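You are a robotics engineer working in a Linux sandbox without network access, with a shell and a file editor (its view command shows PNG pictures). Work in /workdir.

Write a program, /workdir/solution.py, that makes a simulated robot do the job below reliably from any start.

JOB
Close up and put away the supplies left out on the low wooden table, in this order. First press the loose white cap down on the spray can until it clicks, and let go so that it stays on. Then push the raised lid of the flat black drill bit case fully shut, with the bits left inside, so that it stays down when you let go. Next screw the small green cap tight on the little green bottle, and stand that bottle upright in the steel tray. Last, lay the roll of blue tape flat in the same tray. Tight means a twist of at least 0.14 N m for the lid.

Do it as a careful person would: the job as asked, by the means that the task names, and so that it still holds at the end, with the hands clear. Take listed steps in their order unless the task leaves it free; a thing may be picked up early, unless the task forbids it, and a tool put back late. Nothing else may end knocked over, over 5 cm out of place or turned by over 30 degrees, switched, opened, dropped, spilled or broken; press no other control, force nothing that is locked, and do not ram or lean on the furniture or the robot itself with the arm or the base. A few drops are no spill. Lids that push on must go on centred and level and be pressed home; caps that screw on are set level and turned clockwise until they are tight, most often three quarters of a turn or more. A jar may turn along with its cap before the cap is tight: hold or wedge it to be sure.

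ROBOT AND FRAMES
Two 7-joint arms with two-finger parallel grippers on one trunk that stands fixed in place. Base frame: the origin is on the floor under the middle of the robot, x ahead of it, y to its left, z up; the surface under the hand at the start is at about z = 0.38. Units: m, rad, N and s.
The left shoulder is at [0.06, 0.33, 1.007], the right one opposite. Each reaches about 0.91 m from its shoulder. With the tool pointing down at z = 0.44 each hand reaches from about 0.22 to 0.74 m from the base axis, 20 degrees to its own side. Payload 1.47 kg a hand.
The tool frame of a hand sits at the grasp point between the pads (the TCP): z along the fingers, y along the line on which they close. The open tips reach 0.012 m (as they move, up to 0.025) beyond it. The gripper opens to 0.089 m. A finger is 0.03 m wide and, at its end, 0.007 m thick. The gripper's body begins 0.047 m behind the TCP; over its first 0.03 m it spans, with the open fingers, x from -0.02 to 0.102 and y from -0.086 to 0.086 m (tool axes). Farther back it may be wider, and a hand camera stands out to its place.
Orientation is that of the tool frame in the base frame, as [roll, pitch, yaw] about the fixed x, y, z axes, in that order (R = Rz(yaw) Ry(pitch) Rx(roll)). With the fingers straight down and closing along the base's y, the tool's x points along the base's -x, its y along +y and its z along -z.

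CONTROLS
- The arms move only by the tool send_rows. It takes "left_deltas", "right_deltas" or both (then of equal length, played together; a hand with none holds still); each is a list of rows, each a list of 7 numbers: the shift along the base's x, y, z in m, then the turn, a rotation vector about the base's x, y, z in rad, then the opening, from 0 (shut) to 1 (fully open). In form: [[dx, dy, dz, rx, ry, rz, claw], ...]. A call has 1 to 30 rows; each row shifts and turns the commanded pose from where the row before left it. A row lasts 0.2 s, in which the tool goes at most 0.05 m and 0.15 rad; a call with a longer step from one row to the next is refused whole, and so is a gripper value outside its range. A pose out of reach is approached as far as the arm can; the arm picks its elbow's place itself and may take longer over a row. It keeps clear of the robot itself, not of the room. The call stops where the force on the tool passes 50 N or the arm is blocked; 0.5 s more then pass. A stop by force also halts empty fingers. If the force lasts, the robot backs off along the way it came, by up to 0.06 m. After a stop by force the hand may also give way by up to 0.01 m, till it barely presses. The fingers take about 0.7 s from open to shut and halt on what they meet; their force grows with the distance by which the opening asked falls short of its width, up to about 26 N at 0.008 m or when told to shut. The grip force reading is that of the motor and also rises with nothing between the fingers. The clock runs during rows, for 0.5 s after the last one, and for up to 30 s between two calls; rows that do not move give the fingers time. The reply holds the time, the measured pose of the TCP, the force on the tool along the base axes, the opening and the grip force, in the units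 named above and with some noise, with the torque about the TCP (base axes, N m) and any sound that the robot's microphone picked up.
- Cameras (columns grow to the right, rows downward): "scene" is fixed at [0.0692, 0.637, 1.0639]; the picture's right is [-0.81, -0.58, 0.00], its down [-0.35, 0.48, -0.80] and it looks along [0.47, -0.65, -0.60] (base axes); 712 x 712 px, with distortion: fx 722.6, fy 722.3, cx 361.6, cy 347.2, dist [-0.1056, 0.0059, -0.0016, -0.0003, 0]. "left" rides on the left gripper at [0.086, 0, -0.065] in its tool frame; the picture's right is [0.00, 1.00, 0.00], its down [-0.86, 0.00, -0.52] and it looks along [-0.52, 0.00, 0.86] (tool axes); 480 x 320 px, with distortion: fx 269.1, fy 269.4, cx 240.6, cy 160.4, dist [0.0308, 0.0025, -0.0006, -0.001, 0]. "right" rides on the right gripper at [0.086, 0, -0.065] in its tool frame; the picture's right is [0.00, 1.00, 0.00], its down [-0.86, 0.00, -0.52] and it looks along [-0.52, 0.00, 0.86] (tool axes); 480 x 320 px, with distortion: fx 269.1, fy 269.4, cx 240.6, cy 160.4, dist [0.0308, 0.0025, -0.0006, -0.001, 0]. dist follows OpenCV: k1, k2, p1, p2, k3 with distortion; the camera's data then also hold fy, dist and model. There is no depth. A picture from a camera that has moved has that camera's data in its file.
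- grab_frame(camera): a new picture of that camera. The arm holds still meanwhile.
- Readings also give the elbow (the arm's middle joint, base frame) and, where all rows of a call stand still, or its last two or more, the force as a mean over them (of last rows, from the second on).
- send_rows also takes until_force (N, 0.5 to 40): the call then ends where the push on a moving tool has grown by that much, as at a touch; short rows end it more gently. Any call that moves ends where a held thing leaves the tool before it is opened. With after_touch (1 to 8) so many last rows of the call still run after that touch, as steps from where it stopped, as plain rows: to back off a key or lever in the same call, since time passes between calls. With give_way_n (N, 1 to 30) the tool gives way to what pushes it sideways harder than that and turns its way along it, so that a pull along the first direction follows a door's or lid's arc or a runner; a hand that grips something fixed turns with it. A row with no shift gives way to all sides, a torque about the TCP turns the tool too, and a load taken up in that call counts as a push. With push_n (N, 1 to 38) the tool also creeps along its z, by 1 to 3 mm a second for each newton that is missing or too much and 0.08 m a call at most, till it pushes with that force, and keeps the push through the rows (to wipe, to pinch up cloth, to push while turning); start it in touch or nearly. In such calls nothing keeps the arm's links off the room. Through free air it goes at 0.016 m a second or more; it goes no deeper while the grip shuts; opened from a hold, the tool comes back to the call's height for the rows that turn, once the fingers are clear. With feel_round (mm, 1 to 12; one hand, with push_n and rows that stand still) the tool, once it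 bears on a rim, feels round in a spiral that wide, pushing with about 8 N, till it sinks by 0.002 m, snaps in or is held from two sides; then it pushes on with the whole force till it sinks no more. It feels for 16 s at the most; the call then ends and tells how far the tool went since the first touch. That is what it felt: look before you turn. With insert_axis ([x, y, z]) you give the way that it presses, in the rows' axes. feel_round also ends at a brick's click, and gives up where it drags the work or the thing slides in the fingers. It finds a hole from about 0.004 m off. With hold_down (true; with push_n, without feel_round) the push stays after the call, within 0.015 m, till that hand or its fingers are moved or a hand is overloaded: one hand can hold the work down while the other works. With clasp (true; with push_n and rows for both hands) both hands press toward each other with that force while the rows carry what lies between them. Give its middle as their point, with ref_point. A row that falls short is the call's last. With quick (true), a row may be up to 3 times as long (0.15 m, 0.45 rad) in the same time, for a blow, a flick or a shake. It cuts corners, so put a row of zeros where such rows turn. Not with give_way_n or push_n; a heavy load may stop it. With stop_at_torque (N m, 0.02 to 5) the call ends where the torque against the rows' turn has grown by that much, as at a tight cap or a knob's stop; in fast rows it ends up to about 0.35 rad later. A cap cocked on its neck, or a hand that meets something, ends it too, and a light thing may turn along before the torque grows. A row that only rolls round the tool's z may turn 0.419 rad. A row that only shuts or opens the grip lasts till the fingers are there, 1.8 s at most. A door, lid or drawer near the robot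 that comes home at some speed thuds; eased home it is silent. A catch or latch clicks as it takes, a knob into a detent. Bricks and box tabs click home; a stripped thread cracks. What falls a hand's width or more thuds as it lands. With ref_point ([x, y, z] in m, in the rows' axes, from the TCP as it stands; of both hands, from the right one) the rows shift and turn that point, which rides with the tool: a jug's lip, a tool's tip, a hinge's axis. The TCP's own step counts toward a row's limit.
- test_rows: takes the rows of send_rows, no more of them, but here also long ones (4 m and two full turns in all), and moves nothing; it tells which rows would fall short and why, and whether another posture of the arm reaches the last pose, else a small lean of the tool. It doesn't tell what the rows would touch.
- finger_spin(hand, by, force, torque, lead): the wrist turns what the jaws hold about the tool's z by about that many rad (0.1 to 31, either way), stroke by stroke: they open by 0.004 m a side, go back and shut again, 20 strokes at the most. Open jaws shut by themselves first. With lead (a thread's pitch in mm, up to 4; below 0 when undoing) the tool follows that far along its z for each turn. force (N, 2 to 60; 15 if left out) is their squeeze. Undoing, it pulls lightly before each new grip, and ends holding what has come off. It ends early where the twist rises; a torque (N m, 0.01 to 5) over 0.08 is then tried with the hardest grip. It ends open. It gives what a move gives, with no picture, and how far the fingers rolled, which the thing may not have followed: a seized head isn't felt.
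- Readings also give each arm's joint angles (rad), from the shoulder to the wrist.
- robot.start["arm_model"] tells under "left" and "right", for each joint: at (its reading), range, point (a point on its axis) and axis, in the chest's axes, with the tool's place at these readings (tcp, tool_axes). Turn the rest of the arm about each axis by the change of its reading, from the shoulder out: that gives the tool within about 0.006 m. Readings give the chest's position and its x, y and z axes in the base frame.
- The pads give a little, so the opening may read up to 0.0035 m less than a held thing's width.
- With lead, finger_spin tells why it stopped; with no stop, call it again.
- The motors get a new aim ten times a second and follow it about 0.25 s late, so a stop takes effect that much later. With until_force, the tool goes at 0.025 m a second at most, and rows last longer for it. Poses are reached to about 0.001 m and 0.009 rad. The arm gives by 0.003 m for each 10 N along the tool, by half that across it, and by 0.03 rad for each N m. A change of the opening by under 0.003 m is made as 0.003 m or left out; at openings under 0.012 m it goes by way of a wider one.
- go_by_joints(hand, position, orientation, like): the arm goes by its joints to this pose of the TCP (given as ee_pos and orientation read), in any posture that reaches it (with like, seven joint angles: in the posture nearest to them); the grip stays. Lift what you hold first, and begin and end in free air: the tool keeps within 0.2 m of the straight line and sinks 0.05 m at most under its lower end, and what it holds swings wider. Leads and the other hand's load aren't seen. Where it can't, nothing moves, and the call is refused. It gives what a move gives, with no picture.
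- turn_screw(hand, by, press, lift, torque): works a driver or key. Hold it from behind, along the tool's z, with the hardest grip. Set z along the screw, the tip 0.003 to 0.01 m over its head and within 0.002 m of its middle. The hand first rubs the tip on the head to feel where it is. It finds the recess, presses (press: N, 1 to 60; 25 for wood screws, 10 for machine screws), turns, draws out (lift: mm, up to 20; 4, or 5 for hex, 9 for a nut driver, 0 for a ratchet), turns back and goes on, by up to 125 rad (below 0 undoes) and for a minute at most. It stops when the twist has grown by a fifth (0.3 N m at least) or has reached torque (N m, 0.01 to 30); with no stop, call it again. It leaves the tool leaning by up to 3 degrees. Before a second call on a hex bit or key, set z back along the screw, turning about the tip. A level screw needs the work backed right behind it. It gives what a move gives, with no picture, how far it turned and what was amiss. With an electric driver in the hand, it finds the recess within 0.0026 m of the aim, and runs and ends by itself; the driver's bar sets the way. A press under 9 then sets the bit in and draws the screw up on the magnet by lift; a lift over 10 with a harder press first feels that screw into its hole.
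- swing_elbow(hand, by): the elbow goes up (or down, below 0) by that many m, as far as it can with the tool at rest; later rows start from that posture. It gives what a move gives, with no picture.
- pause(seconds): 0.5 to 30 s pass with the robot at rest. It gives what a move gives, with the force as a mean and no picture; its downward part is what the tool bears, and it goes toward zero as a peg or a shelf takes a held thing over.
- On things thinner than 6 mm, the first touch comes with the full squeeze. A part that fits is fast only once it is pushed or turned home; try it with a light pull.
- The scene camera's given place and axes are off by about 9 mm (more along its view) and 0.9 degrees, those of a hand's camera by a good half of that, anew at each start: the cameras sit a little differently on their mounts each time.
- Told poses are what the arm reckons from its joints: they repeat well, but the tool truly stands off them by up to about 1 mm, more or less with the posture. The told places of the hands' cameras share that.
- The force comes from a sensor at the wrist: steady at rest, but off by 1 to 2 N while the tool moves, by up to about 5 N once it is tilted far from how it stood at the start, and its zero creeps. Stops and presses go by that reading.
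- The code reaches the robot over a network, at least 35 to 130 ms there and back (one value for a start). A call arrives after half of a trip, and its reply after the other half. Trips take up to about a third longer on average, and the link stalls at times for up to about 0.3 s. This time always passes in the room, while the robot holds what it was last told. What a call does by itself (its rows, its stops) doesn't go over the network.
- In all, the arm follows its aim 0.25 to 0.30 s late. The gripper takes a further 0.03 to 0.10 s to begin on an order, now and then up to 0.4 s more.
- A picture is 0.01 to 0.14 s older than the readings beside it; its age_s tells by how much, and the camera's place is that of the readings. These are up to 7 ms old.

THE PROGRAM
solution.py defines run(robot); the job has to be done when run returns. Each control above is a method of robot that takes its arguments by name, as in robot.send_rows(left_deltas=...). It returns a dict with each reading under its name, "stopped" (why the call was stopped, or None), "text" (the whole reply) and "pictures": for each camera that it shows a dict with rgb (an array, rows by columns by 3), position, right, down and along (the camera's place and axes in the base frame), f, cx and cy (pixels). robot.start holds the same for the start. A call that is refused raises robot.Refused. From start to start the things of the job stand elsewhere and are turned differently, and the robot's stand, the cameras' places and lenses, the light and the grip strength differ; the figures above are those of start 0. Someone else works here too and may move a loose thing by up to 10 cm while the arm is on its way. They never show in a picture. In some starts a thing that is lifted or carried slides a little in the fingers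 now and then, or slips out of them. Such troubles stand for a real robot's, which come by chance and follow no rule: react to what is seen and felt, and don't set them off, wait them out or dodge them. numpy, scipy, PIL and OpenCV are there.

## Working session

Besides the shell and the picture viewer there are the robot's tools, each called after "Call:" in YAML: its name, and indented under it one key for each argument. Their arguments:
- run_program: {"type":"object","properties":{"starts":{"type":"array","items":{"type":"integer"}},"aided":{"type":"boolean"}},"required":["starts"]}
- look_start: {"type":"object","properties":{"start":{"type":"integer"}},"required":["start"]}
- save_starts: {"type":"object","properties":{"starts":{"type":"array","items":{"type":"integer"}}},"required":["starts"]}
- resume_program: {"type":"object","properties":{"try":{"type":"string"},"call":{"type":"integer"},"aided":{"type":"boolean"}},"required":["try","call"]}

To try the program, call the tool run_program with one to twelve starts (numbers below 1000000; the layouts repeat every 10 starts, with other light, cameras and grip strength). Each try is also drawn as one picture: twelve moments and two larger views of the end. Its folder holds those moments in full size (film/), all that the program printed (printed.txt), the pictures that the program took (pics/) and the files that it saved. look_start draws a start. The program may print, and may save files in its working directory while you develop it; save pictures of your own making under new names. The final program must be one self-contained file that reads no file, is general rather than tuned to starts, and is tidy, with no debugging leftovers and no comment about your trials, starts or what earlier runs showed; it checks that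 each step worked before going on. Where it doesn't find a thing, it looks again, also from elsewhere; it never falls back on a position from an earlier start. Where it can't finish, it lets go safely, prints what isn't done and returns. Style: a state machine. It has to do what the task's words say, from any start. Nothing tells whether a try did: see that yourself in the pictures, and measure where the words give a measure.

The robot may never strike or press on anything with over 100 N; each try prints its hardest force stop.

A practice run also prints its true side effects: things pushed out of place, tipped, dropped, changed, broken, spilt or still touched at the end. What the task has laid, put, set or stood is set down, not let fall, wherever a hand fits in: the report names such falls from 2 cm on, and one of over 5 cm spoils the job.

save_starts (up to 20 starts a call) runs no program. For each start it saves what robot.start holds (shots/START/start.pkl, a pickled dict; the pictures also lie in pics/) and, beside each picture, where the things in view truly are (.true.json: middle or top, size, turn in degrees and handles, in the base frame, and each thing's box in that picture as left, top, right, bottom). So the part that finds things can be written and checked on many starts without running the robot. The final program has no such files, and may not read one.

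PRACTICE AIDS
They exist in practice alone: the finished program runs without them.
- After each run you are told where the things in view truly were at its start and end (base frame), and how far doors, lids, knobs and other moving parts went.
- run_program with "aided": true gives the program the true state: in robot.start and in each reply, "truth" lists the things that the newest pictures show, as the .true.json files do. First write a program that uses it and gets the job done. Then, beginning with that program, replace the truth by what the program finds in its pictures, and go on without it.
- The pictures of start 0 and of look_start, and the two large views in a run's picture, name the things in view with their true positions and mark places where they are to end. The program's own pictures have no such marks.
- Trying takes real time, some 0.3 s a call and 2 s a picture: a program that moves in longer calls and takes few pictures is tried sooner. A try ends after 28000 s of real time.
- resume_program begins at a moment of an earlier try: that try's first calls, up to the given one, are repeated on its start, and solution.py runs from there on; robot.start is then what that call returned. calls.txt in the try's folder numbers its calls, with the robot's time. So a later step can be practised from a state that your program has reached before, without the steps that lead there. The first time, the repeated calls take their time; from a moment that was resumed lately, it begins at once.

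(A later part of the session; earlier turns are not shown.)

Call:
run_program:
  starts: [0,1,2,3,4,5,6,7,8,9,10,11]
  aided: true

```text
start 0: the program ran to its end; ended at 66 s after 54 calls; force stops 0; side effects: none; picture: runs/011_start0/film.png
truly, at the start (base frame, m): spray can middle [0.383, -0.396, 0.469], turned 67.0 degrees; drill bit case lid middle [0.545, 0.01, 0.428], turned to 100.0 degrees (shut 0.0, open 120.0); empty oil bottle middle [0.7, 0.169, 0.444], turned -156.0 degrees; bolt dish top [0.311, 0.009, 0.384], turned -5.0 degrees; insulating tape middle [0.409, 0.137, 0.389], turned -175.0 degrees; lid middle [0.28, -0.17, 0.406], turned -90.0 degrees; lid middle [0.57, 0.25, 0.388], turned -90.0 degrees; parts tray middle [0.311, 0.009, 0.392], turned -5.0 degrees; job sheet middle [0.556, 0.136, 0.381], its own corners [[0.511, 0.214, 0.38], [0.466, 0.119, 0.381], [0.6, 0.057, 0.38], [0.645, 0.152, 0.38]], 100% lying open
truly, at the end (base frame, m): spray can middle [0.383, -0.396, 0.469], turned 67.0 degrees; drill bit case lid middle [0.545, 0.01, 0.428], turned to 100.0 degrees (shut 0.0, open 120.0); empty oil bottle middle [0.7, 0.169, 0.444], turned -156.0 degrees; bolt dish top [0.311, 0.009, 0.384], turned -5.0 degrees; insulating tape middle [0.409, 0.137, 0.389], turned -175.0 degrees; box bolt middle [0.324, 0.049, 0.39], turned -40.0 degrees; parts tray middle [0.311, 0.009, 0.392], turned -5.0 degrees; box bolt middle [0.274, 0.051, 0.39], turned 31.0 degrees; lid middle [0.28, -0.17, 0.406], turned -90.0 degrees; drill bit middle [0.496, 0.02, 0.387], turned -90.0 degrees; drill bit middle [0.51, 0.015, 0.387], turned -90.0 degrees; drill bit case middle [0.51, 0.01, 0.39], turned -90.0 degrees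; drill bit middle [0.524, 0.01, 0.387], turned -90.0 degrees; job sheet middle [0.556, 0.136, 0.381], its own corners [[0.511, 0.214, 0.38], [0.466, 0.119, 0.381], [0.6, 0.057, 0.38], [0.645, 0.152, 0.38]], 100% lying open
truly, parts that move: drill bit case lid turns from 0 (shut) to 120 (open) degrees: 100 at the start, 100 to 100 on the way, 100 at the end

start 1: the program ran to its end; ended at 66 s after 54 calls; force stops 0; side effects: none; picture: runs/011_start1/film.png
truly, at the start (base frame, m): spray can middle [0.518, -0.203, 0.469], turned -45.0 degrees; drill bit case lid middle [0.545, 0.01, 0.428], turned to 100.0 degrees (shut 0.0, open 120.0); empty oil bottle middle [0.678, -0.028, 0.444], turned 129.0 degrees; bolt dish top [0.311, -0.003, 0.384], turned 83.0 degrees; insulating tape middle [0.43, 0.12, 0.389], turned -90.0 degrees; lid middle [0.57, 0.25, 0.388], turned -90.0 degrees; job sheet middle [0.556, 0.135, 0.381], its own corners [[0.511, 0.214, 0.38], [0.466, 0.119, 0.381], [0.6, 0.057, 0.38], [0.645, 0.152, 0.38]], 100% lying open; lid middle [0.28, -0.17, 0.406], turned -90.0 degrees; drill bit case middle [0.51, 0.01, 0.39], turned -90.0 degrees; drill bit middle [0.524, 0.01, 0.387], turned -90.0 degrees; drill bit middle [0.51, 0.015, 0.387], turned -90.0 degrees; drill bit middle [0.496, 0.02, 0.387], turned -90.0 degrees; parts tray middle [0.311, -0.003, 0.392], turned 83.0 degrees; box bolt middle [0.265, -0.038, 0.39], turned 48.0 degrees
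truly, at the end (base frame, m): spray can middle [0.518, -0.203, 0.469], turned -45.0 degrees; drill bit case lid middle [0.545, 0.01, 0.428], turned to 100.0 degrees (shut 0.0, open 120.0); empty oil bottle middle [0.678, -0.028, 0.444], turned 129.0 degrees; bolt dish top [0.311, -0.003, 0.384], turned 83.0 degrees; insulating tape middle [0.43, 0.12, 0.389], turned -90.0 degrees; box bolt middle [0.271, 0.011, 0.39], turned 48.0 degrees; parts tray middle [0.311, -0.003, 0.392], turned 83.0 degrees; box bolt middle [0.265, -0.038, 0.39], turned 48.0 degrees; lid middle [0.28, -0.17, 0.406], turned -90.0 degrees; drill bit middle [0.496, 0.02, 0.387], turned -90.0 degrees; drill bit middle [0.51, 0.015, 0.387], turned -90.0 degrees; drill bit case middle [0.51, 0.01, 0.39], turned -90.0 degrees; drill bit middle [0.524, 0.01, 0.387], turned -90.0 degrees; job sheet middle [0.556, 0.135, 0.381], its own corners [[0.511, 0.214, 0.38], [0.466, 0.119, 0.381], [0.6, 0.057, 0.38], [0.645, 0.152, 0.38]], 100% lying open
truly, parts that move: drill bit case lid turns from 0 (shut) to 120 (open) degrees: 100 at the start, 100 to 100 on the way, 100 at the end

start 2: the program ran to its end; ended at 65 s after 54 calls; force stops 0; side effects: none; picture: runs/011_start2/film.png
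truly, at the start (base frame, m): spray can middle [0.37, -0.26, 0.469], turned -153.0 degrees; drill bit case lid middle [0.595, 0.06, 0.428], turned to 100.0 degrees (shut 0.0, open 120.0); empty oil bottle middle [0.72, 0.187, 0.444], turned -28.0 degrees; bolt dish top [0.405, 0.012, 0.384], turned -177.0 degrees; insulating tape middle [0.432, 0.17, 0.389], turned 88.0 degrees; lid middle [0.33, -0.12, 0.406], turned -90.0 degrees; box bolt middle [0.447, -0.027, 0.39], turned 147.0 degrees; lid middle [0.62, 0.3, 0.388], turned -90.0 degrees; box bolt middle [0.397, -0.03, 0.39], turned 148.0 degrees; job sheet middle [0.606, 0.185, 0.381], its own corners [[0.561, 0.264, 0.38], [0.516, 0.169, 0.381], [0.651, 0.107, 0.38], [0.695, 0.202, 0.38]], 100% lying open; drill bit middle [0.546, 0.07, 0.387], turned -90.0 degrees; parts tray middle [0.405, 0.012, 0.392], turned -177.0 degrees; drill bit middle [0.56, 0.065, 0.387], turned -90.0 degrees; drill bit middle [0.574, 0.06, 0.387], turned -90.0 degrees; drill bit case middle [0.56, 0.06, 0.39], turned -90.0 degrees
truly, at the end (base frame, m): spray can middle [0.37, -0.26, 0.469], turned -153.0 degrees; drill bit case lid middle [0.595, 0.06, 0.428], turned to 100.0 degrees (shut 0.0, open 120.0); empty oil bottle middle [0.72, 0.187, 0.444], turned -28.0 degrees; bolt dish top [0.405, 0.012, 0.384], turned -177.0 degrees; insulating tape middle [0.432, 0.17, 0.389], turned 88.0 degrees; box bolt middle [0.397, -0.03, 0.39], turned 148.0 degrees; parts tray middle [0.405, 0.012, 0.392], turned -177.0 degrees; box bolt middle [0.447, -0.027, 0.39], turned 147.0 degrees; lid middle [0.33, -0.12, 0.406], turned -90.0 degrees; drill bit middle [0.546, 0.07, 0.387], turned -90.0 degrees; drill bit case middle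 [0.56, 0.06, 0.39], turned -90.0 degrees; drill bit middle [0.56, 0.065, 0.387], turned -90.0 degrees; drill bit middle [0.574, 0.06, 0.387], turned -90.0 degrees; job sheet middle [0.606, 0.185, 0.381], its own corners [[0.561, 0.264, 0.38], [0.516, 0.169, 0.381], [0.651, 0.107, 0.38], [0.695, 0.202, 0.38]], 100% lying open
truly, parts that move: drill bit case lid turns from 0 (shut) to 120 (open) degrees: 100 at the start, 100 to 100 on the way, 100 at the end
right  ['right hand out of reach, approached as far as the arm can: row 2 (row 2: the arm is stretched; short by 0.026 m and 0.0 rad)']

start 3: the program ran to its end; ended at 64 s after 54 calls; force stops 0; side effects: none; picture: runs/011_start3/film.png
truly, at the start (base frame, m): spray can middle [0.337, -0.251, 0.469], turned 43.0 degrees; drill bit case lid middle [0.545, 0.11, 0.428], turned to 100.0 degrees (shut 0.0, open 120.0); empty oil bottle middle [0.709, 0.258, 0.444], turned 143.0 degrees; bolt dish top [0.417, -0.084, 0.384], turned -74.0 degrees; insulating tape middle [0.43, 0.22, 0.389], turned -90.0 degrees; box bolt middle [0.459, -0.082, 0.39], turned -109.0 degrees; parts tray middle [0.417, -0.084, 0.392], turned -74.0 degrees; box bolt middle [0.445, -0.034, 0.39], turned -109.0 degrees; drill bit middle [0.496, 0.12, 0.387], turned -90.0 degrees; lid middle [0.28, -0.07, 0.406], turned -90.0 degrees; drill bit middle [0.51, 0.115, 0.387], turned -90.0 degrees; drill bit case middle [0.51, 0.11, 0.39], turned -90.0 degrees; drill bit middle [0.524, 0.11, 0.387], turned -90.0 degrees; job sheet middle [0.556, 0.235, 0.381], its own corners [[0.511, 0.314, 0.38], [0.466, 0.219, 0.381], [0.601, 0.157, 0.38], [0.645, 0.252, 0.38]], 100% lying open; lid middle [0.57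, 0.35, 0.388], turned -90.0 degrees
truly, at the end (base frame, m): spray can middle [0.337, -0.251, 0.469], turned 43.0 degrees; drill bit case lid middle [0.545, 0.11, 0.428], turned to 100.0 degrees (shut 0.0, open 120.0); empty oil bottle middle [0.709, 0.258, 0.444], turned 143.0 degrees; bolt dish top [0.417, -0.084, 0.384], turned -74.0 degrees; insulating tape middle [0.43, 0.22, 0.389], turned -90.0 degrees; box bolt middle [0.445, -0.034, 0.39], turned -109.0 degrees; box bolt middle [0.459, -0.082, 0.39], turned -109.0 degrees; parts tray middle [0.417, -0.084, 0.392], turned -74.0 degrees; lid middle [0.28, -0.07, 0.406], turned -90.0 degrees; drill bit case middle [0.51, 0.11, 0.39], turned -90.0 degrees; drill bit middle [0.524, 0.11, 0.387], turned -90.0 degrees; drill bit middle [0.51, 0.115, 0.387], turned -90.0 degrees; drill bit middle [0.496, 0.12, 0.387], turned -90.0 degrees
truly, parts that move: drill bit case lid turns from 0 (shut) to 120 (open) degrees: 100 at the start, 100 to 100 on the way, 100 at the end
right  ["right hand out of reach, approached as far as the arm can: row 4 (row 4: the arm would meet the robot's body; short by 0.011 m and 0.017 rad)"]
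right  ["right hand out of reach, approached as far as the arm can: row 1 (row 1: the arm would meet the robot's body; short by 0.021 m and 0.035 rad)"]
left  ['left hand out of reach, approached as far as the arm can: row 8 (row 8: the arm would meet the other arm; short by 0.024 m and 0.017 rad)']
left  ['left hand out of reach, approached as far as the arm can: row 1 (row 1: the arm would meet the other arm; short by 0.026 m and 0.0 rad)']

start 4: the program ran to its end; ended at 61 s after 54 calls; force stops 0; side effects: none; picture: runs/011_start4/film.png
truly, at the start (base frame, m): spray can middle [0.568, -0.135, 0.469], turned -37.0 degrees; drill bit case lid middle [0.545, 0.06, 0.428], turned to 100.0 degrees (shut 0.0, open 120.0); empty oil bottle middle [0.656, 0.106, 0.444], turned -82.0 degrees; bolt dish top [0.346, 0.022, 0.384], turned -79.0 degrees; insulating tape middle [0.43, 0.17, 0.389], turned -90.0 degrees; lid middle [0.28, -0.12, 0.406], turned -90.0 degrees; box bolt middle [0.388, 0.021, 0.39], turned -114.0 degrees; parts tray middle [0.346, 0.022, 0.392], turned -79.0 degrees; lid middle [0.57, 0.3, 0.388], turned -90.0 degrees; box bolt middle [0.379, 0.07, 0.39], turned -114.0 degrees; job sheet middle [0.556, 0.185, 0.381], its own corners [[0.511, 0.264, 0.38], [0.466, 0.169, 0.381], [0.601, 0.107, 0.38], [0.645, 0.202, 0.38]], 100% lying open; drill bit case middle [0.51, 0.06, 0.39], turned -90.0 degrees; drill bit middle [0.524, 0.06, 0.387], turned -90.0 degrees; drill bit middle [0.51, 0.065, 0.387], turned -90.0 degrees; drill bit middle [0.496, 0.07, 0.387], turned -90.0 degrees
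truly, at the end (base frame, m): spray can middle [0.568, -0.135, 0.469], turned -37.0 degrees; drill bit case lid middle [0.545, 0.06, 0.428], turned to 100.0 degrees (shut 0.0, open 120.0); empty oil bottle middle [0.656, 0.106, 0.444], turned -82.0 degrees; bolt dish top [0.346, 0.022, 0.384], turned -79.0 degrees; insulating tape middle [0.43, 0.17, 0.389], turned -90.0 degrees; box bolt middle [0.388, 0.021, 0.39], turned -114.0 degrees; parts tray middle [0.346, 0.022, 0.392], turned -79.0 degrees; box bolt middle [0.379, 0.07, 0.39], turned -114.0 degrees; lid middle [0.28, -0.12, 0.406], turned -90.0 degrees; drill bit middle [0.496, 0.07, 0.387], turned -90.0 degrees; drill bit case middle [0.51, 0.06, 0.39], turned -90.0 degrees; drill bit middle [0.51, 0.065, 0.387], turned -90.0 degrees; drill bit middle [0.524, 0.06, 0.387], turned -90.0 degrees; job sheet middle [0.556, 0.185, 0.381], its own corners [[0.511, 0.264, 0.38], [0.466, 0.169, 0.381], [0.601, 0.107, 0.38], [0.645, 0.202, 0.38]], 100% lying open
truly, parts that move: drill bit case lid turns from 0 (shut) to 120 (open) degrees: 100 at the start, 100 to 100 on the way, 100 at the end

start 5: the program ran to its end; ended at 63 s after 54 calls; force stops 0; side effects: none; picture: runs/011_start5/film.png
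truly, at the start (base frame, m): spray can middle [0.597, -0.023, 0.469], turned -78.0 degrees; drill bit case lid middle [0.545, 0.06, 0.428], turned to 100.0 degrees (shut 0.0, open 120.0); empty oil bottle middle [0.656, 0.16, 0.444], turned 107.0 degrees; bolt dish top [0.356, 0.036, 0.384], turned 92.0 degrees; insulating tape middle [0.43, 0.17, 0.389], turned -90.0 degrees; lid middle [0.28, -0.12, 0.406], turned -90.0 degrees; box bolt middle [0.317, -0.006, 0.39], turned 57.0 degrees; parts tray middle [0.356, 0.036, 0.392], turned 92.0 degrees; lid middle [0.57, 0.3, 0.388], turned -90.0 degrees; drill bit case middle [0.51, 0.06, 0.39], turned -90.0 degrees; drill bit middle [0.524, 0.06, 0.387], turned -90.0 degrees; drill bit middle [0.51, 0.065, 0.387], turned -90.0 degrees; job sheet middle [0.556, 0.185, 0.381], its own corners [[0.511, 0.264, 0.38], [0.466, 0.169, 0.381], [0.601, 0.107, 0.38], [0.645, 0.202, 0.38]], 100% lying open; box bolt middle [0.314, 0.044, 0.39], turned 57.0 degrees; drill bit middle [0.496, 0.07, 0.387], turned -90.0 degrees
truly, at the end (base frame, m): spray can middle [0.597, -0.023, 0.469], turned -78.0 degrees; drill bit case lid middle [0.545, 0.06, 0.428], turned to 100.0 degrees (shut 0.0, open 120.0); empty oil bottle middle [0.656, 0.16, 0.444], turned 107.0 degrees; bolt dish top [0.356, 0.036, 0.384], turned 92.0 degrees; insulating tape middle [0.43, 0.17, 0.389], turned -90.0 degrees; box bolt middle [0.314, 0.044, 0.39], turned 57.0 degrees; parts tray middle [0.356, 0.036, 0.392], turned 92.0 degrees; box bolt middle [0.317, -0.006, 0.39], turned 57.0 degrees; lid middle [0.28, -0.12, 0.406], turned -90.0 degrees; drill bit middle [0.496, 0.07, 0.387], turned -90.0 degrees; drill bit middle [0.51, 0.065,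 0.387], turned -90.0 degrees; drill bit case middle [0.51, 0.06, 0.39], turned -90.0 degrees; drill bit middle [0.524, 0.06, 0.387], turned -90.0 degrees; job sheet middle [0.556, 0.185, 0.381], its own corners [[0.511, 0.264, 0.38], [0.466, 0.169, 0.381], [0.601, 0.107, 0.38], [0.645, 0.202, 0.38]], 100% lying open
truly, parts that move: drill bit case lid turns from 0 (shut) to 120 (open) degrees: 100 at the start, 100 to 100 on the way, 100 at the end

start 6: the program ran to its end; ended at 65 s after 54 calls; force stops 0; side effects: none; picture: runs/011_start6/film.png
truly, at the start (base frame, m): spray can middle [0.498, -0.139, 0.469], turned 89.0 degrees; drill bit case lid middle [0.545, 0.01, 0.428], turned to 100.0 degrees (shut 0.0, open 120.0); empty oil bottle middle [0.685, 0.08, 0.444], turned 95.0 degrees; bolt dish top [0.29, -0.02, 0.384], turned -91.0 degrees; insulating tape middle [0.419, 0.006, 0.389], turned -74.0 degrees; lid middle [0.28, -0.17, 0.406], turned -90.0 degrees; box bolt middle [0.331, -0.03, 0.39], turned -126.0 degrees; lid middle [0.57, 0.25, 0.388], turned -90.0 degrees; drill bit case middle [0.51, 0.01, 0.39], turned -90.0 degrees; box bolt middle [0.332, 0.02, 0.39], turned -126.0 degrees; drill bit middle [0.524, 0.01, 0.387], turned -90.0 degrees; drill bit middle [0.51, 0.015, 0.387], turned -90.0 degrees; parts tray middle [0.29, -0.02, 0.392], turned -91.0 degrees; drill bit middle [0.496, 0.02, 0.387], turned -90.0 degrees; job sheet middle [0.556, 0.135, 0.381], its own corners [[0.511, 0.214, 0.38], [0.466, 0.119, 0.381], [0.6, 0.057, 0.38], [0.645, 0.152, 0.38]], 100% lying open
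truly, at the end (base frame, m): spray can middle [0.498, -0.139, 0.469], turned 89.0 degrees; drill bit case lid middle [0.545, 0.01, 0.428], turned to 100.0 degrees (shut 0.0, open 120.0); empty oil bottle middle [0.685, 0.08, 0.444], turned 95.0 degrees; bolt dish top [0.29, -0.02, 0.384], turned -91.0 degrees; insulating tape middle [0.419, 0.006, 0.389], turned -74.0 degrees; box bolt middle [0.331, -0.03, 0.39], turned -126.0 degrees; parts tray middle [0.29, -0.02, 0.392], turned -91.0 degrees; box bolt middle [0.332, 0.02, 0.39], turned -126.0 degrees; lid middle [0.28, -0.17, 0.406], turned -90.0 degrees; drill bit middle [0.496, 0.02, 0.387], turned -90.0 degrees; drill bit case middle [0.51, 0.01, 0.39], turned -90.0 degrees; drill bit middle [0.51, 0.015, 0.387], turned -90.0 degrees; drill bit middle [0.524, 0.01, 0.387], turned -90.0 degrees; job sheet middle [0.556, 0.135, 0.381], its own corners [[0.511, 0.214, 0.38], [0.466, 0.119, 0.381], [0.6, 0.057, 0.38], [0.645, 0.152, 0.38]], 100% lying open
truly, parts that move: drill bit case lid turns from 0 (shut) to 120 (open) degrees: 100 at the start, 100 to 100 on the way, 100 at the end

start 7: the program ran to its end; ended at 60 s after 54 calls; force stops 0; side effects: none; picture: runs/011_start7/film.png
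truly, at the start (base frame, m): spray can middle [0.46, -0.164, 0.469], turned -158.0 degrees; drill bit case lid middle [0.545, 0.11, 0.428], turned to 100.0 degrees (shut 0.0, open 120.0); empty oil bottle middle [0.726, 0.166, 0.444], turned -2.0 degrees; bolt dish top [0.374, 0.085, 0.384], turned 81.0 degrees; insulating tape middle [0.43, 0.22, 0.389], turned -90.0 degrees; lid middle [0.28, -0.07, 0.406], turned -90.0 degrees; lid middle [0.57, 0.35, 0.388], turned -90.0 degrees; job sheet middle [0.556, 0.235, 0.381], its own corners [[0.511, 0.314, 0.38], [0.466, 0.219, 0.381], [0.601, 0.157, 0.38], [0.645, 0.252, 0.38]], 100% lying open; box bolt middle [0.327, 0.051, 0.39], turned 46.0 degrees; parts tray middle [0.374, 0.085, 0.392], turned 81.0 degrees; drill bit middle [0.496, 0.12, 0.387], turned -90.0 degrees; drill bit middle [0.51, 0.115, 0.387], turned -90.0 degrees; drill bit middle [0.524, 0.11, 0.387], turned -90.0 degrees; drill bit case middle [0.51, 0.11, 0.39], turned -90.0 degrees; box bolt middle [0.335, 0.101, 0.39], turned 46.0 degrees
truly, at the end (base frame, m): spray can middle [0.46, -0.164, 0.469], turned -158.0 degrees; drill bit case lid middle [0.545, 0.11, 0.428], turned to 100.0 degrees (shut 0.0, open 120.0); empty oil bottle middle [0.726, 0.166, 0.444], turned -2.0 degrees; bolt dish top [0.374, 0.085, 0.384], turned 81.0 degrees; insulating tape middle [0.43, 0.22, 0.389], turned -90.0 degrees; box bolt middle [0.335, 0.101, 0.39], turned 46.0 degrees; parts tray middle [0.374, 0.085, 0.392], turned 81.0 degrees; box bolt middle [0.327, 0.051, 0.39], turned 46.0 degrees; drill bit middle [0.496, 0.12, 0.387], turned -90.0 degrees; lid middle [0.28, -0.07, 0.406], turned -90.0 degrees; drill bit middle [0.51, 0.115, 0.387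], turned -90.0 degrees; drill bit case middle [0.51, 0.11, 0.39], turned -90.0 degrees; drill bit middle [0.524, 0.11, 0.387], turned -90.0 degrees; job sheet middle [0.556, 0.235, 0.381], its own corners [[0.511, 0.314, 0.38], [0.466, 0.219, 0.381], [0.601, 0.157, 0.38], [0.645, 0.252, 0.38]], 100% lying open
truly, parts that move: drill bit case lid turns from 0 (shut) to 120 (open) degrees: 100 at the start, 100 to 100 on the way, 100 at the end

start 8: the program ran to its end; ended at 65 s after 54 calls; force stops 0; side effects: none; picture: runs/011_start8/film.png
truly, at the start (base frame, m): spray can middle [0.598, -0.285, 0.469], turned -28.0 degrees; drill bit case lid middle [0.545, -0.19, 0.428], turned to 100.0 degrees (shut 0.0, open 120.0); empty oil bottle middle [0.726, -0.116, 0.444], turned 1.0 degrees; bolt dish top [0.361, -0.234, 0.384], turned 147.0 degrees; insulating tape middle [0.395, -0.079, 0.389], turned -22.0 degrees; lid middle [0.28, -0.37, 0.406], turned -90.0 degrees; box bolt middle [0.372, -0.291, 0.39], turned 112.0 degrees; box bolt middle [0.331, -0.263, 0.39], turned 112.0 degrees; parts tray middle [0.361, -0.234, 0.392], turned 147.0 degrees; lid middle [0.57, 0.05, 0.388], turned -90.0 degrees; job sheet middle [0.556, -0.065, 0.381], its own corners [[0.511, 0.014, 0.38], [0.466, -0.081, 0.381], [0.6, -0.143, 0.38], [0.645, -0.048, 0.38]], 100% lying open
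truly, at the end (base frame, m): spray can middle [0.598, -0.285, 0.469], turned -28.0 degrees; drill bit case lid middle [0.545, -0.19, 0.428], turned to 100.0 degrees (shut 0.0, open 120.0); empty oil bottle middle [0.726, -0.116, 0.444], turned 1.0 degrees; bolt dish top [0.361, -0.234, 0.384], turned 147.0 degrees; insulating tape middle [0.395, -0.079, 0.389], turned -22.0 degrees; box bolt middle [0.331, -0.263, 0.39], turned 112.0 degrees; parts tray middle [0.361, -0.234, 0.392], turned 147.0 degrees; box bolt middle [0.372, -0.291, 0.39], turned 112.0 degrees; lid middle [0.28, -0.37, 0.406], turned -90.0 degrees; drill bit middle [0.496, -0.18, 0.387], turned -90.0 degrees; drill bit case middle [0.51, -0.19, 0.39], turned -90.0 degrees; drill bit middle [0.51, -0.185, 0.387], turned -90.0 degrees; drill bit middle [0.524, -0.19, 0.387], turned -90.0 degrees; job sheet middle [0.556, -0.065, 0.381], its own corners [[0.511, 0.014, 0.38], [0.466, -0.081, 0.381], [0.6, -0.143, 0.38], [0.645, -0.048, 0.38]], 100% lying open
truly, parts that move: drill bit case lid turns from 0 (shut) to 120 (open) degrees: 100 at the start, 100 to 100 on the way, 100 at the end
right  ['right hand out of reach, approached as far as the arm can: row 6 (row 6: joint 7 at its end (1 is at the shoulder); short by 0.001 m and 0.07 rad)']

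start 9: the program ran to its end; ended at 64 s after 54 calls; force stops 0; side effects: none; picture: runs/011_start9/film.png
truly, at the start (base frame, m): spray can middle [0.502, -0.241, 0.469], turned 53.0 degrees; drill bit case lid middle [0.545, 0.01, 0.428], turned to 100.0 degrees (shut 0.0, open 120.0); empty oil bottle middle [0.665, 0.084, 0.444], turned -69.0 degrees; bolt dish top [0.299, -0.017, 0.384], turned -21.0 degrees; insulating tape middle [0.43, 0.12, 0.389], turned -90.0 degrees; lid middle [0.57, 0.25, 0.388], turned -90.0 degrees; job sheet middle [0.556, 0.135, 0.381], its own corners [[0.511, 0.214, 0.38], [0.466, 0.119, 0.381], [0.6, 0.057, 0.38], [0.645, 0.152, 0.38]], 100% lying open; lid middle [0.28, -0.17, 0.406], turned -90.0 degrees; drill bit middle [0.51, 0.015, 0.387], turned -90.0 degrees; drill bit middle [0.496, 0.02, 0.387], turned -90.0 degrees; drill bit middle [0.524, 0.01, 0.387], turned -90.0 degrees; drill bit case middle [0.51, 0.01, 0.39], turned -90.0 degrees
truly, at the end (base frame, m): spray can middle [0.502, -0.241, 0.469], turned 53.0 degrees; drill bit case lid middle [0.545, 0.01, 0.428], turned to 100.0 degrees (shut 0.0, open 120.0); empty oil bottle middle [0.665, 0.084, 0.444], turned -69.0 degrees; bolt dish top [0.299, -0.017, 0.384], turned -21.0 degrees; insulating tape middle [0.43, 0.12, 0.389], turned -90.0 degrees; box bolt middle [0.322, 0.018, 0.39], turned -56.0 degrees; parts tray middle [0.299, -0.017, 0.392], turned -21.0 degrees; box bolt middle [0.276, 0.036, 0.39], turned -56.0 degrees; lid middle [0.28, -0.17, 0.406], turned -90.0 degrees; drill bit middle [0.496, 0.02, 0.387], turned -90.0 degrees; drill bit case middle [0.51, 0.01, 0.39], turned -90.0 degrees; drill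 bit middle [0.51, 0.015, 0.387], turned -90.0 degrees; drill bit middle [0.524, 0.01, 0.387], turned -90.0 degrees; job sheet middle [0.556, 0.135, 0.381], its own corners [[0.511, 0.214, 0.38], [0.466, 0.119, 0.381], [0.6, 0.057, 0.38], [0.645, 0.152, 0.38]], 100% lying open
truly, parts that move: drill bit case lid turns from 0 (shut) to 120 (open) degrees: 100 at the start, 100 to 100 on the way, 100 at the end

start 10: the program ran to its end; ended at 67 s after 54 calls; force stops 0; side effects: none; picture: runs/011_start10/film.png
truly, at the start (base frame, m): spray can middle [0.383, -0.396, 0.469], turned 67.0 degrees; drill bit case lid middle [0.545, 0.01, 0.428], turned to 100.0 degrees (shut 0.0, open 120.0); empty oil bottle middle [0.7, 0.169, 0.444], turned -156.0 degrees; bolt dish top [0.311, 0.009, 0.384], turned -5.0 degrees; insulating tape middle [0.409, 0.137, 0.389], turned -175.0 degrees; lid middle [0.57, 0.25, 0.388], turned -90.0 degrees; job sheet middle [0.556, 0.135, 0.381], its own corners [[0.511, 0.214, 0.38], [0.466, 0.119, 0.381], [0.6, 0.057, 0.38], [0.645, 0.152, 0.38]], 100% lying open
truly, at the end (base frame, m): spray can middle [0.383, -0.396, 0.469], turned 67.0 degrees; drill bit case lid middle [0.545, 0.01, 0.428], turned to 100.0 degrees (shut 0.0, open 120.0); empty oil bottle middle [0.7, 0.169, 0.444], turned -156.0 degrees; bolt dish top [0.311, 0.009, 0.384], turned -5.0 degrees; insulating tape middle [0.409, 0.137, 0.389], turned -175.0 degrees; box bolt middle [0.324, 0.049, 0.39], turned -40.0 degrees; parts tray middle [0.311, 0.009, 0.392], turned -5.0 degrees; box bolt middle [0.274, 0.051, 0.39], turned 31.0 degrees; lid middle [0.28, -0.17, 0.406], turned -90.0 degrees; drill bit middle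 [0.496, 0.02, 0.387], turned -90.0 degrees; drill bit middle [0.51, 0.015, 0.387], turned -90.0 degrees; drill bit case middle [0.51, 0.01, 0.39], turned -90.0 degrees; drill bit middle [0.524, 0.01, 0.387], turned -90.0 degrees; job sheet middle [0.556, 0.135, 0.381], its own corners [[0.511, 0.214, 0.38], [0.466, 0.119, 0.381], [0.6, 0.057, 0.38], [0.645, 0.152, 0.38]], 100% lying open
truly, parts that move: drill bit case lid turns from 0 (shut) to 120 (open) degrees: 100 at the start, 100 to 100 on the way, 100 at the end

start 11: the program ran to its end; ended at 64 s after 54 calls; force stops 0; side effects: none; picture: runs/011_start11/film.png
truly, at the start (base frame, m): spray can middle [0.518, -0.203, 0.469], turned -45.0 degrees; drill bit case lid middle [0.545, 0.01, 0.428], turned to 100.0 degrees (shut 0.0, open 120.0); empty oil bottle middle [0.678, -0.028, 0.444], turned 129.0 degrees; bolt dish top [0.311, -0.003, 0.384], turned 83.0 degrees; insulating tape middle [0.43, 0.12, 0.389], turned -90.0 degrees; lid middle [0.57, 0.25, 0.388], turned -90.0 degrees; job sheet middle [0.556, 0.135, 0.381], its own corners [[0.511, 0.214, 0.38], [0.466, 0.119, 0.381], [0.6, 0.057, 0.38], [0.645, 0.152, 0.38]], 100% lying open; lid middle [0.28, -0.17, 0.406], turned -90.0 degrees; drill bit middle [0.524, 0.01, 0.387], turned -90.0 degrees; drill bit middle [0.51, 0.015, 0.387], turned -90.0 degrees; drill bit middle [0.496, 0.02, 0.387], turned -90.0 degrees; drill bit case middle [0.51, 0.01, 0.39], turned -90.0 degrees
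truly, at the end (base frame, m): spray can middle [0.518, -0.203, 0.469], turned -45.0 degrees; drill bit case lid middle [0.545, 0.01, 0.428], turned to 100.0 degrees (shut 0.0, open 120.0); empty oil bottle middle [0.678, -0.028, 0.444], turned 129.0 degrees; bolt dish top [0.311, -0.003, 0.384], turned 83.0 degrees; insulating tape middle [0.43, 0.12, 0.389], turned -90.0 degrees; box bolt middle [0.271, 0.011, 0.39], turned 48.0 degrees; parts tray middle [0.311, -0.003, 0.392], turned 83.0 degrees; box bolt middle [0.265, -0.038, 0.39], turned 48.0 degrees; lid middle [0.28, -0.17, 0.406], turned -90.0 degrees; drill bit middle [0.496, 0.02, 0.387], turned -90.0 degrees; drill bit middle [0.51, 0.015, 0.387], turned -90.0 degrees; drill bit case middle [0.51, 0.01, 0.39], turned -90.0 degrees; drill bit middle [0.524, 0.01, 0.387], turned -90.0 degrees; job sheet middle [0.556, 0.135, 0.381], its own corners [[0.511, 0.214, 0.38], [0.466, 0.119, 0.381], [0.6, 0.057, 0.38], [0.645, 0.152, 0.38]], 100% lying open
truly, parts that move: drill bit case lid turns from 0 (shut) to 120 (open) degrees: 100 at the start, 100 to 100 on the way, 100 at the end
```

```bash
cd /workdir; ls; ls runs | head -80; cat dev/lib.py; cat dev/geo.py; cat dev/mont.py; cat solution.py
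```

```text
dev
pics
runs
shots
solution.py
start0
002_start1
003_start5
004_start5
005_start5
006_start8
007_start5
008_start5
009_start5
010_start5
011_start0
011_start1
011_start10
011_start11
011_start2
011_start3
011_start4
011_start5
011_start6
011_start7
011_start8
011_start9
import numpy as np, pickle, os, time, sys
from scipy.spatial.transform import Rotation as Rot
np.set_printoptions(precision=4,suppress=True,linewidth=200)
def Rdown(yaw=0., tilt=0.):
    R0=np.array([[-1,0,0],[0,1,0],[0,0,-1.]])
    return Rot.from_euler('z',yaw).as_matrix()@Rot.from_euler('y',-tilt).as_matrix()@R0
STD=('time','left_ee','left_ori','left_con','left_tor','left_ope','left_fin','left_joint ','left_elb','right_ee','right_ori','right_con','right_tor','right_ope','right_fin','right_joint ','right_elb','chest','left joints','right joints')
class B:
    def __init__(s,robot):
        s.r=robot; s.last=robot.start; s.shots=[]; s.T={}; s.claw={h:min(1,s.last[h+'_opening']/0.0888) for h in('left','right')}; s.upd(robot.start)
    def upd(s,r):
        for t in r.get('truth') or []:
            n=t['name']
            if n=='lid': n='wcap' if t['size'][0]>0.05 else 'gcap'
            s.T[n]=t
    def pose(s,h):
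        return np.array(s.last[h+'_ee_pos']), Rot.from_euler('xyz',s.last[h+'_orientation']).as_matrix()
    def rep(s,h,tag=''):
        l=s.last
        extra=[x for x in l['text'].split('\n') if not x.startswith(STD)]
        print(tag,h[0],'t',l['time'],l[h+'_ee_pos'],l[h+'_orientation'],'F',l[h+'_contact_force'],'T',l[h+'_torque'],'o',l[h+'_opening'],l[h+'_finger_force'],extra)
    def rows(s,h,rows,tag='',**kw):
        s.last=s.r.send_rows(**{h+'_deltas':[[float(x) for x in r] for r in rows]},**kw); s.claw[h]=rows[-1][6]; s.rep(h,tag)
    def move(s,h,p,R=None,claw=None,step=0.04,tag='move',**kw):
        p0,R0=s.pose(h); R=R0 if R is None else R
        claw=s.claw[h] if claw is None else claw
        d=np.array(p)-p0; w=Rot.from_matrix(R@R0.T).as_rotvec()
        n=int(max(1,np.ceil(np.linalg.norm(d)/step),np.ceil(np.linalg.norm(w)/0.13)))
        s.rows(h,[list(d/n)+list(w/n)+[claw]]*n,tag,**kw)
    def shift(s,h,d,n=1,w=(0,0,0),tag='shift',**kw):
        s.rows(h,[list(np.array(d)/n)+list(np.array(w)/n)+[s.claw[h]]]*n,tag,**kw)
    def grip(s,h,c):
        s.rows(h,[[0]*6+[c]],'grip')
    def call(s,h,name,**kw):
        s.last=getattr(s.r,name)(**kw); s.rep(h,name)
    def shot(s,h,tag='',show=()):
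        r=s.r.grab_frame(camera=h); s.upd(r)
        s.shots.append(dict(cam=h,tag=tag,pic=r['pictures'][h],pose=s.pose(h) if h!='scene' else None,opening=s.last.get(h+'_opening'),truth=r.get('truth')))
        for n in show: print('   truth',n,{k:v for k,v in s.T[n].items() if k not in('name','size','box')})
        return r
    def save(s):
        pickle.dump(s.shots,open('shots.pkl','wb'))

class C(B):
    """tracks the commanded pose"""
    def __init__(s,robot):
        B.__init__(s,robot); s.cmd={h:s.pose(h) for h in ('left','right')}
    def rows(s,h,rows,tag='',**kw):
        B.rows(s,h,rows,tag,**kw)
        p,R=s.cmd[h]
        for r in rows: p=p+r[:3]; R=Rot.from_rotvec(r[3:6]).as_matrix()@R
        s.cmd[h]=(p,R)
        if s.last['stopped'] or 'stopped' in s.last['text'] or 'out of reach' in s.last['text']: s.cmd[h]=s.pose(h)
    def move(s,h,p,R=None,claw=None,step=0.04,tag='move',**kw):
        p0,R0=s.cmd[h]; R=R0 if R is None else R
        claw=s.claw[h] if claw is None else claw
        d=np.array(p)-p0; w=Rot.from_matrix(R@R0.T).as_rotvec()
        n=int(max(1,np.ceil(np.linalg.norm(d)/step),np.ceil(np.linalg.norm(w)/0.13)))
        s.rows(h,[list(d/n)+list(w/n)+[claw]]*n,tag,**kw)
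        print('      q',s.last[h+'_joint angles'])
import numpy as np, cv2
def proj(pic,P):
    P=np.asarray(P,float); d=P-np.array(pic['position'])
    x=d@np.array(pic['right']); y=d@np.array(pic['down']); z=d@np.array(pic['along'])
    x=x/z; y=y/z; k1,k2,p1,p2,k3=pic['dist']; r2=x*x+y*y; g=1+k1*r2+k2*r2*r2+k3*r2**3
    xd=x*g+2*p1*x*y+p2*(r2+2*x*x); yd=y*g+p1*(r2+2*y*y)+2*p2*x*y
    return np.stack([pic['f']*xd+pic['cx'],pic['fy']*yd+pic['cy']],-1)
def rect(pic,o,ex,ey,nx,ny,step):
    i,j=np.meshgrid(np.arange(nx),np.arange(ny))
    P=o+i[...,None]*step*np.array(ex)+j[...,None]*step*np.array(ey)
    uv=proj(pic,P).astype(np.float32)
    return cv2.remap(pic['rgb'][...,::-1].copy(),uv[...,0],uv[...,1],cv2.INTER_LINEAR)
import cv2, numpy as np, sys, glob, os
def mont(ims, cols=3, out='/workdir/pics/m0.png', labels=None):
    h=max(i.shape[0] for i in ims); w=max(i.shape[1] for i in ims)
    rows=(len(ims)+cols-1)//cols
    M=np.zeros((rows*h,cols*w,3),np.uint8)
    for k,i in enumerate(ims):
        if i.ndim==2: i=cv2.cvtColor(i,cv2.COLOR_GRAY2BGR)
        y,x=k//cols*h,k%cols*w
        M[y:y+i.shape[0],x:x+i.shape[1]]=i
        if labels: cv2.putText(M,str(labels[k]),(x+3,y+14),0,0.45,(0,255,255),1)
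    cv2.imwrite(out,M)
if __name__=='__main__':
    cols=int(sys.argv[1]); fs=sys.argv[2:]
    mont([cv2.imread(f) for f in fs],cols,labels=[os.path.basename(f)[:-4] for f in fs])
import sys; sys.path.insert(0,'/workdir/dev')
from lib import *
def run(robot):
    b=C(robot); b.rep=lambda h,tag='': print(h,b.last['text'].split('\n')[-1][:0],[x[:150] for x in b.last['text'].split('\n') if 'reach' in x or 'stopped' in x]) if ('reach' in b.last['text'] or 'stopped' in b.last['text']) else None
    for c,p in robot.start['pictures'].items():
        b.shots.append(dict(cam=c,tag='start',pic=p,pose=b.pose(c) if c!='scene' else None,opening=robot.start.get(c+'_opening'),truth=robot.start['truth']))
    try: go(b)
    finally:
        b.shots.append(dict(T=b.T)); b.save()
def go(b):
    import builtins; pr=builtins.print
    builtins.print=lambda *a,**k: None if a and a[0]=='      q' else pr(*a,**k)
    T=b.T; A=-0.579; n=np.array([np.cos(A),np.sin(A),0]); t=np.array([-n[1],n[0],0]); Z=np.array([0,0,1.])
    lid=np.array(T['drill bit case lid']['pivot']); wall=0.614+(lid-[0.538,0.06,0.4])@n
    L0=b.pose('left')[0]; R0=b.pose('right')[0]; tL=L0@t; tR=R0@t
    st=lambda s,d,z: n*(wall-d)+t*s+Z*z
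    def view(h,name,yaw,tilt,back,up,tag):
        c=np.array(T[name].get('centre')); top=T[name].get('foot_top_z',[0,0.44])[1]
        p=np.array([c[0]-back*np.cos(yaw),c[1]-back*np.sin(yaw),top+up])
        q=b.cmd[h][0]
        if np.linalg.norm((q-p)[:2])>0.07:
            if q[2]<0.63: b.move(h,[q[0],q[1],0.64])
            b.move(h,[p[0],p[1],max(p[2],0.64)],Rdown(yaw,tilt))
        b.move(h,p,Rdown(yaw,tilt)); b.shot(h,tag)
    h='left'
    b.move(h,st(tL-0.06,0.24,0.72),Rdown(A+0.15,-0.15)); b.shot(h,'survey')
    b.move(h,st(tL-0.18,0.26,0.72),Rdown(A+1.5,-0.2)); b.shot(h,'survey')
    b.move(h,st(max(tL-0.25,tR+0.22),0.27,0.72),Rdown(A+0.4,-0.3)); b.shot(h,'survey')
    b.move(h,L0,Rdown(0))
    h='right'
    b.move(h,st(tR+0.0,0.22,0.72),Rdown(A,-0.2)); b.shot(h,'survey')
    b.move(h,st(tR+0.0,0.22,0.72),Rdown(A-1.0,-0.2)); b.shot(h,'survey')
    b.move(h,st(min(tR+0.1,tL-0.22),0.26,0.72),Rdown(0.4,-0.3)); b.shot(h,'survey')
    view(h,'wcap',-0.5,0,0.0,0.10,'wcap'); view(h,'wcap',-0.5,0,0.0,0.045,'wcap')
    view(h,'spray can',-0.3,0.2,0.06,0.09,'spray can'); view(h,'spray can',-0.3,0.2,0.025,0.05,'spray can')
    view(h,'parts tray',0.2,-0.3,-0.0,0.16,'parts tray')
    q=b.cmd[h][0]; b.move(h,[q[0],q[1],0.7]); b.move(h,st(min(tR,0.05),0.2,0.75),Rdown(A))
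    h='left'
    view(h,'drill bit case lid',-0.2,0.1,0.04,0.16,'case'); view(h,'drill bit case lid',0.2,0.1,0.03,0.10,'case')
    c=np.array(T['empty oil bottle']['centre']); far=np.linalg.norm(c[:2]-[0.06,0.33])
    view(h,'empty oil bottle',-0.4,0.4,0.07+max(0,far-0.72),0.13,'empty oil bottle'); view(h,'empty oil bottle',-0.4,0.4,0.04+max(0,far-0.72),0.06,'empty oil bottle')
    view(h,'gcap',0,0,0.01,0.07,'gcap')
    view(h,'insulating tape',0,0,0.0,0.07,'insulating tape')
    view(h,'parts tray',-0.2,0.0,0.0,0.14,'parts tray')
    q=b.cmd[h][0]; b.move(h,[q[0],q[1],0.7])
```

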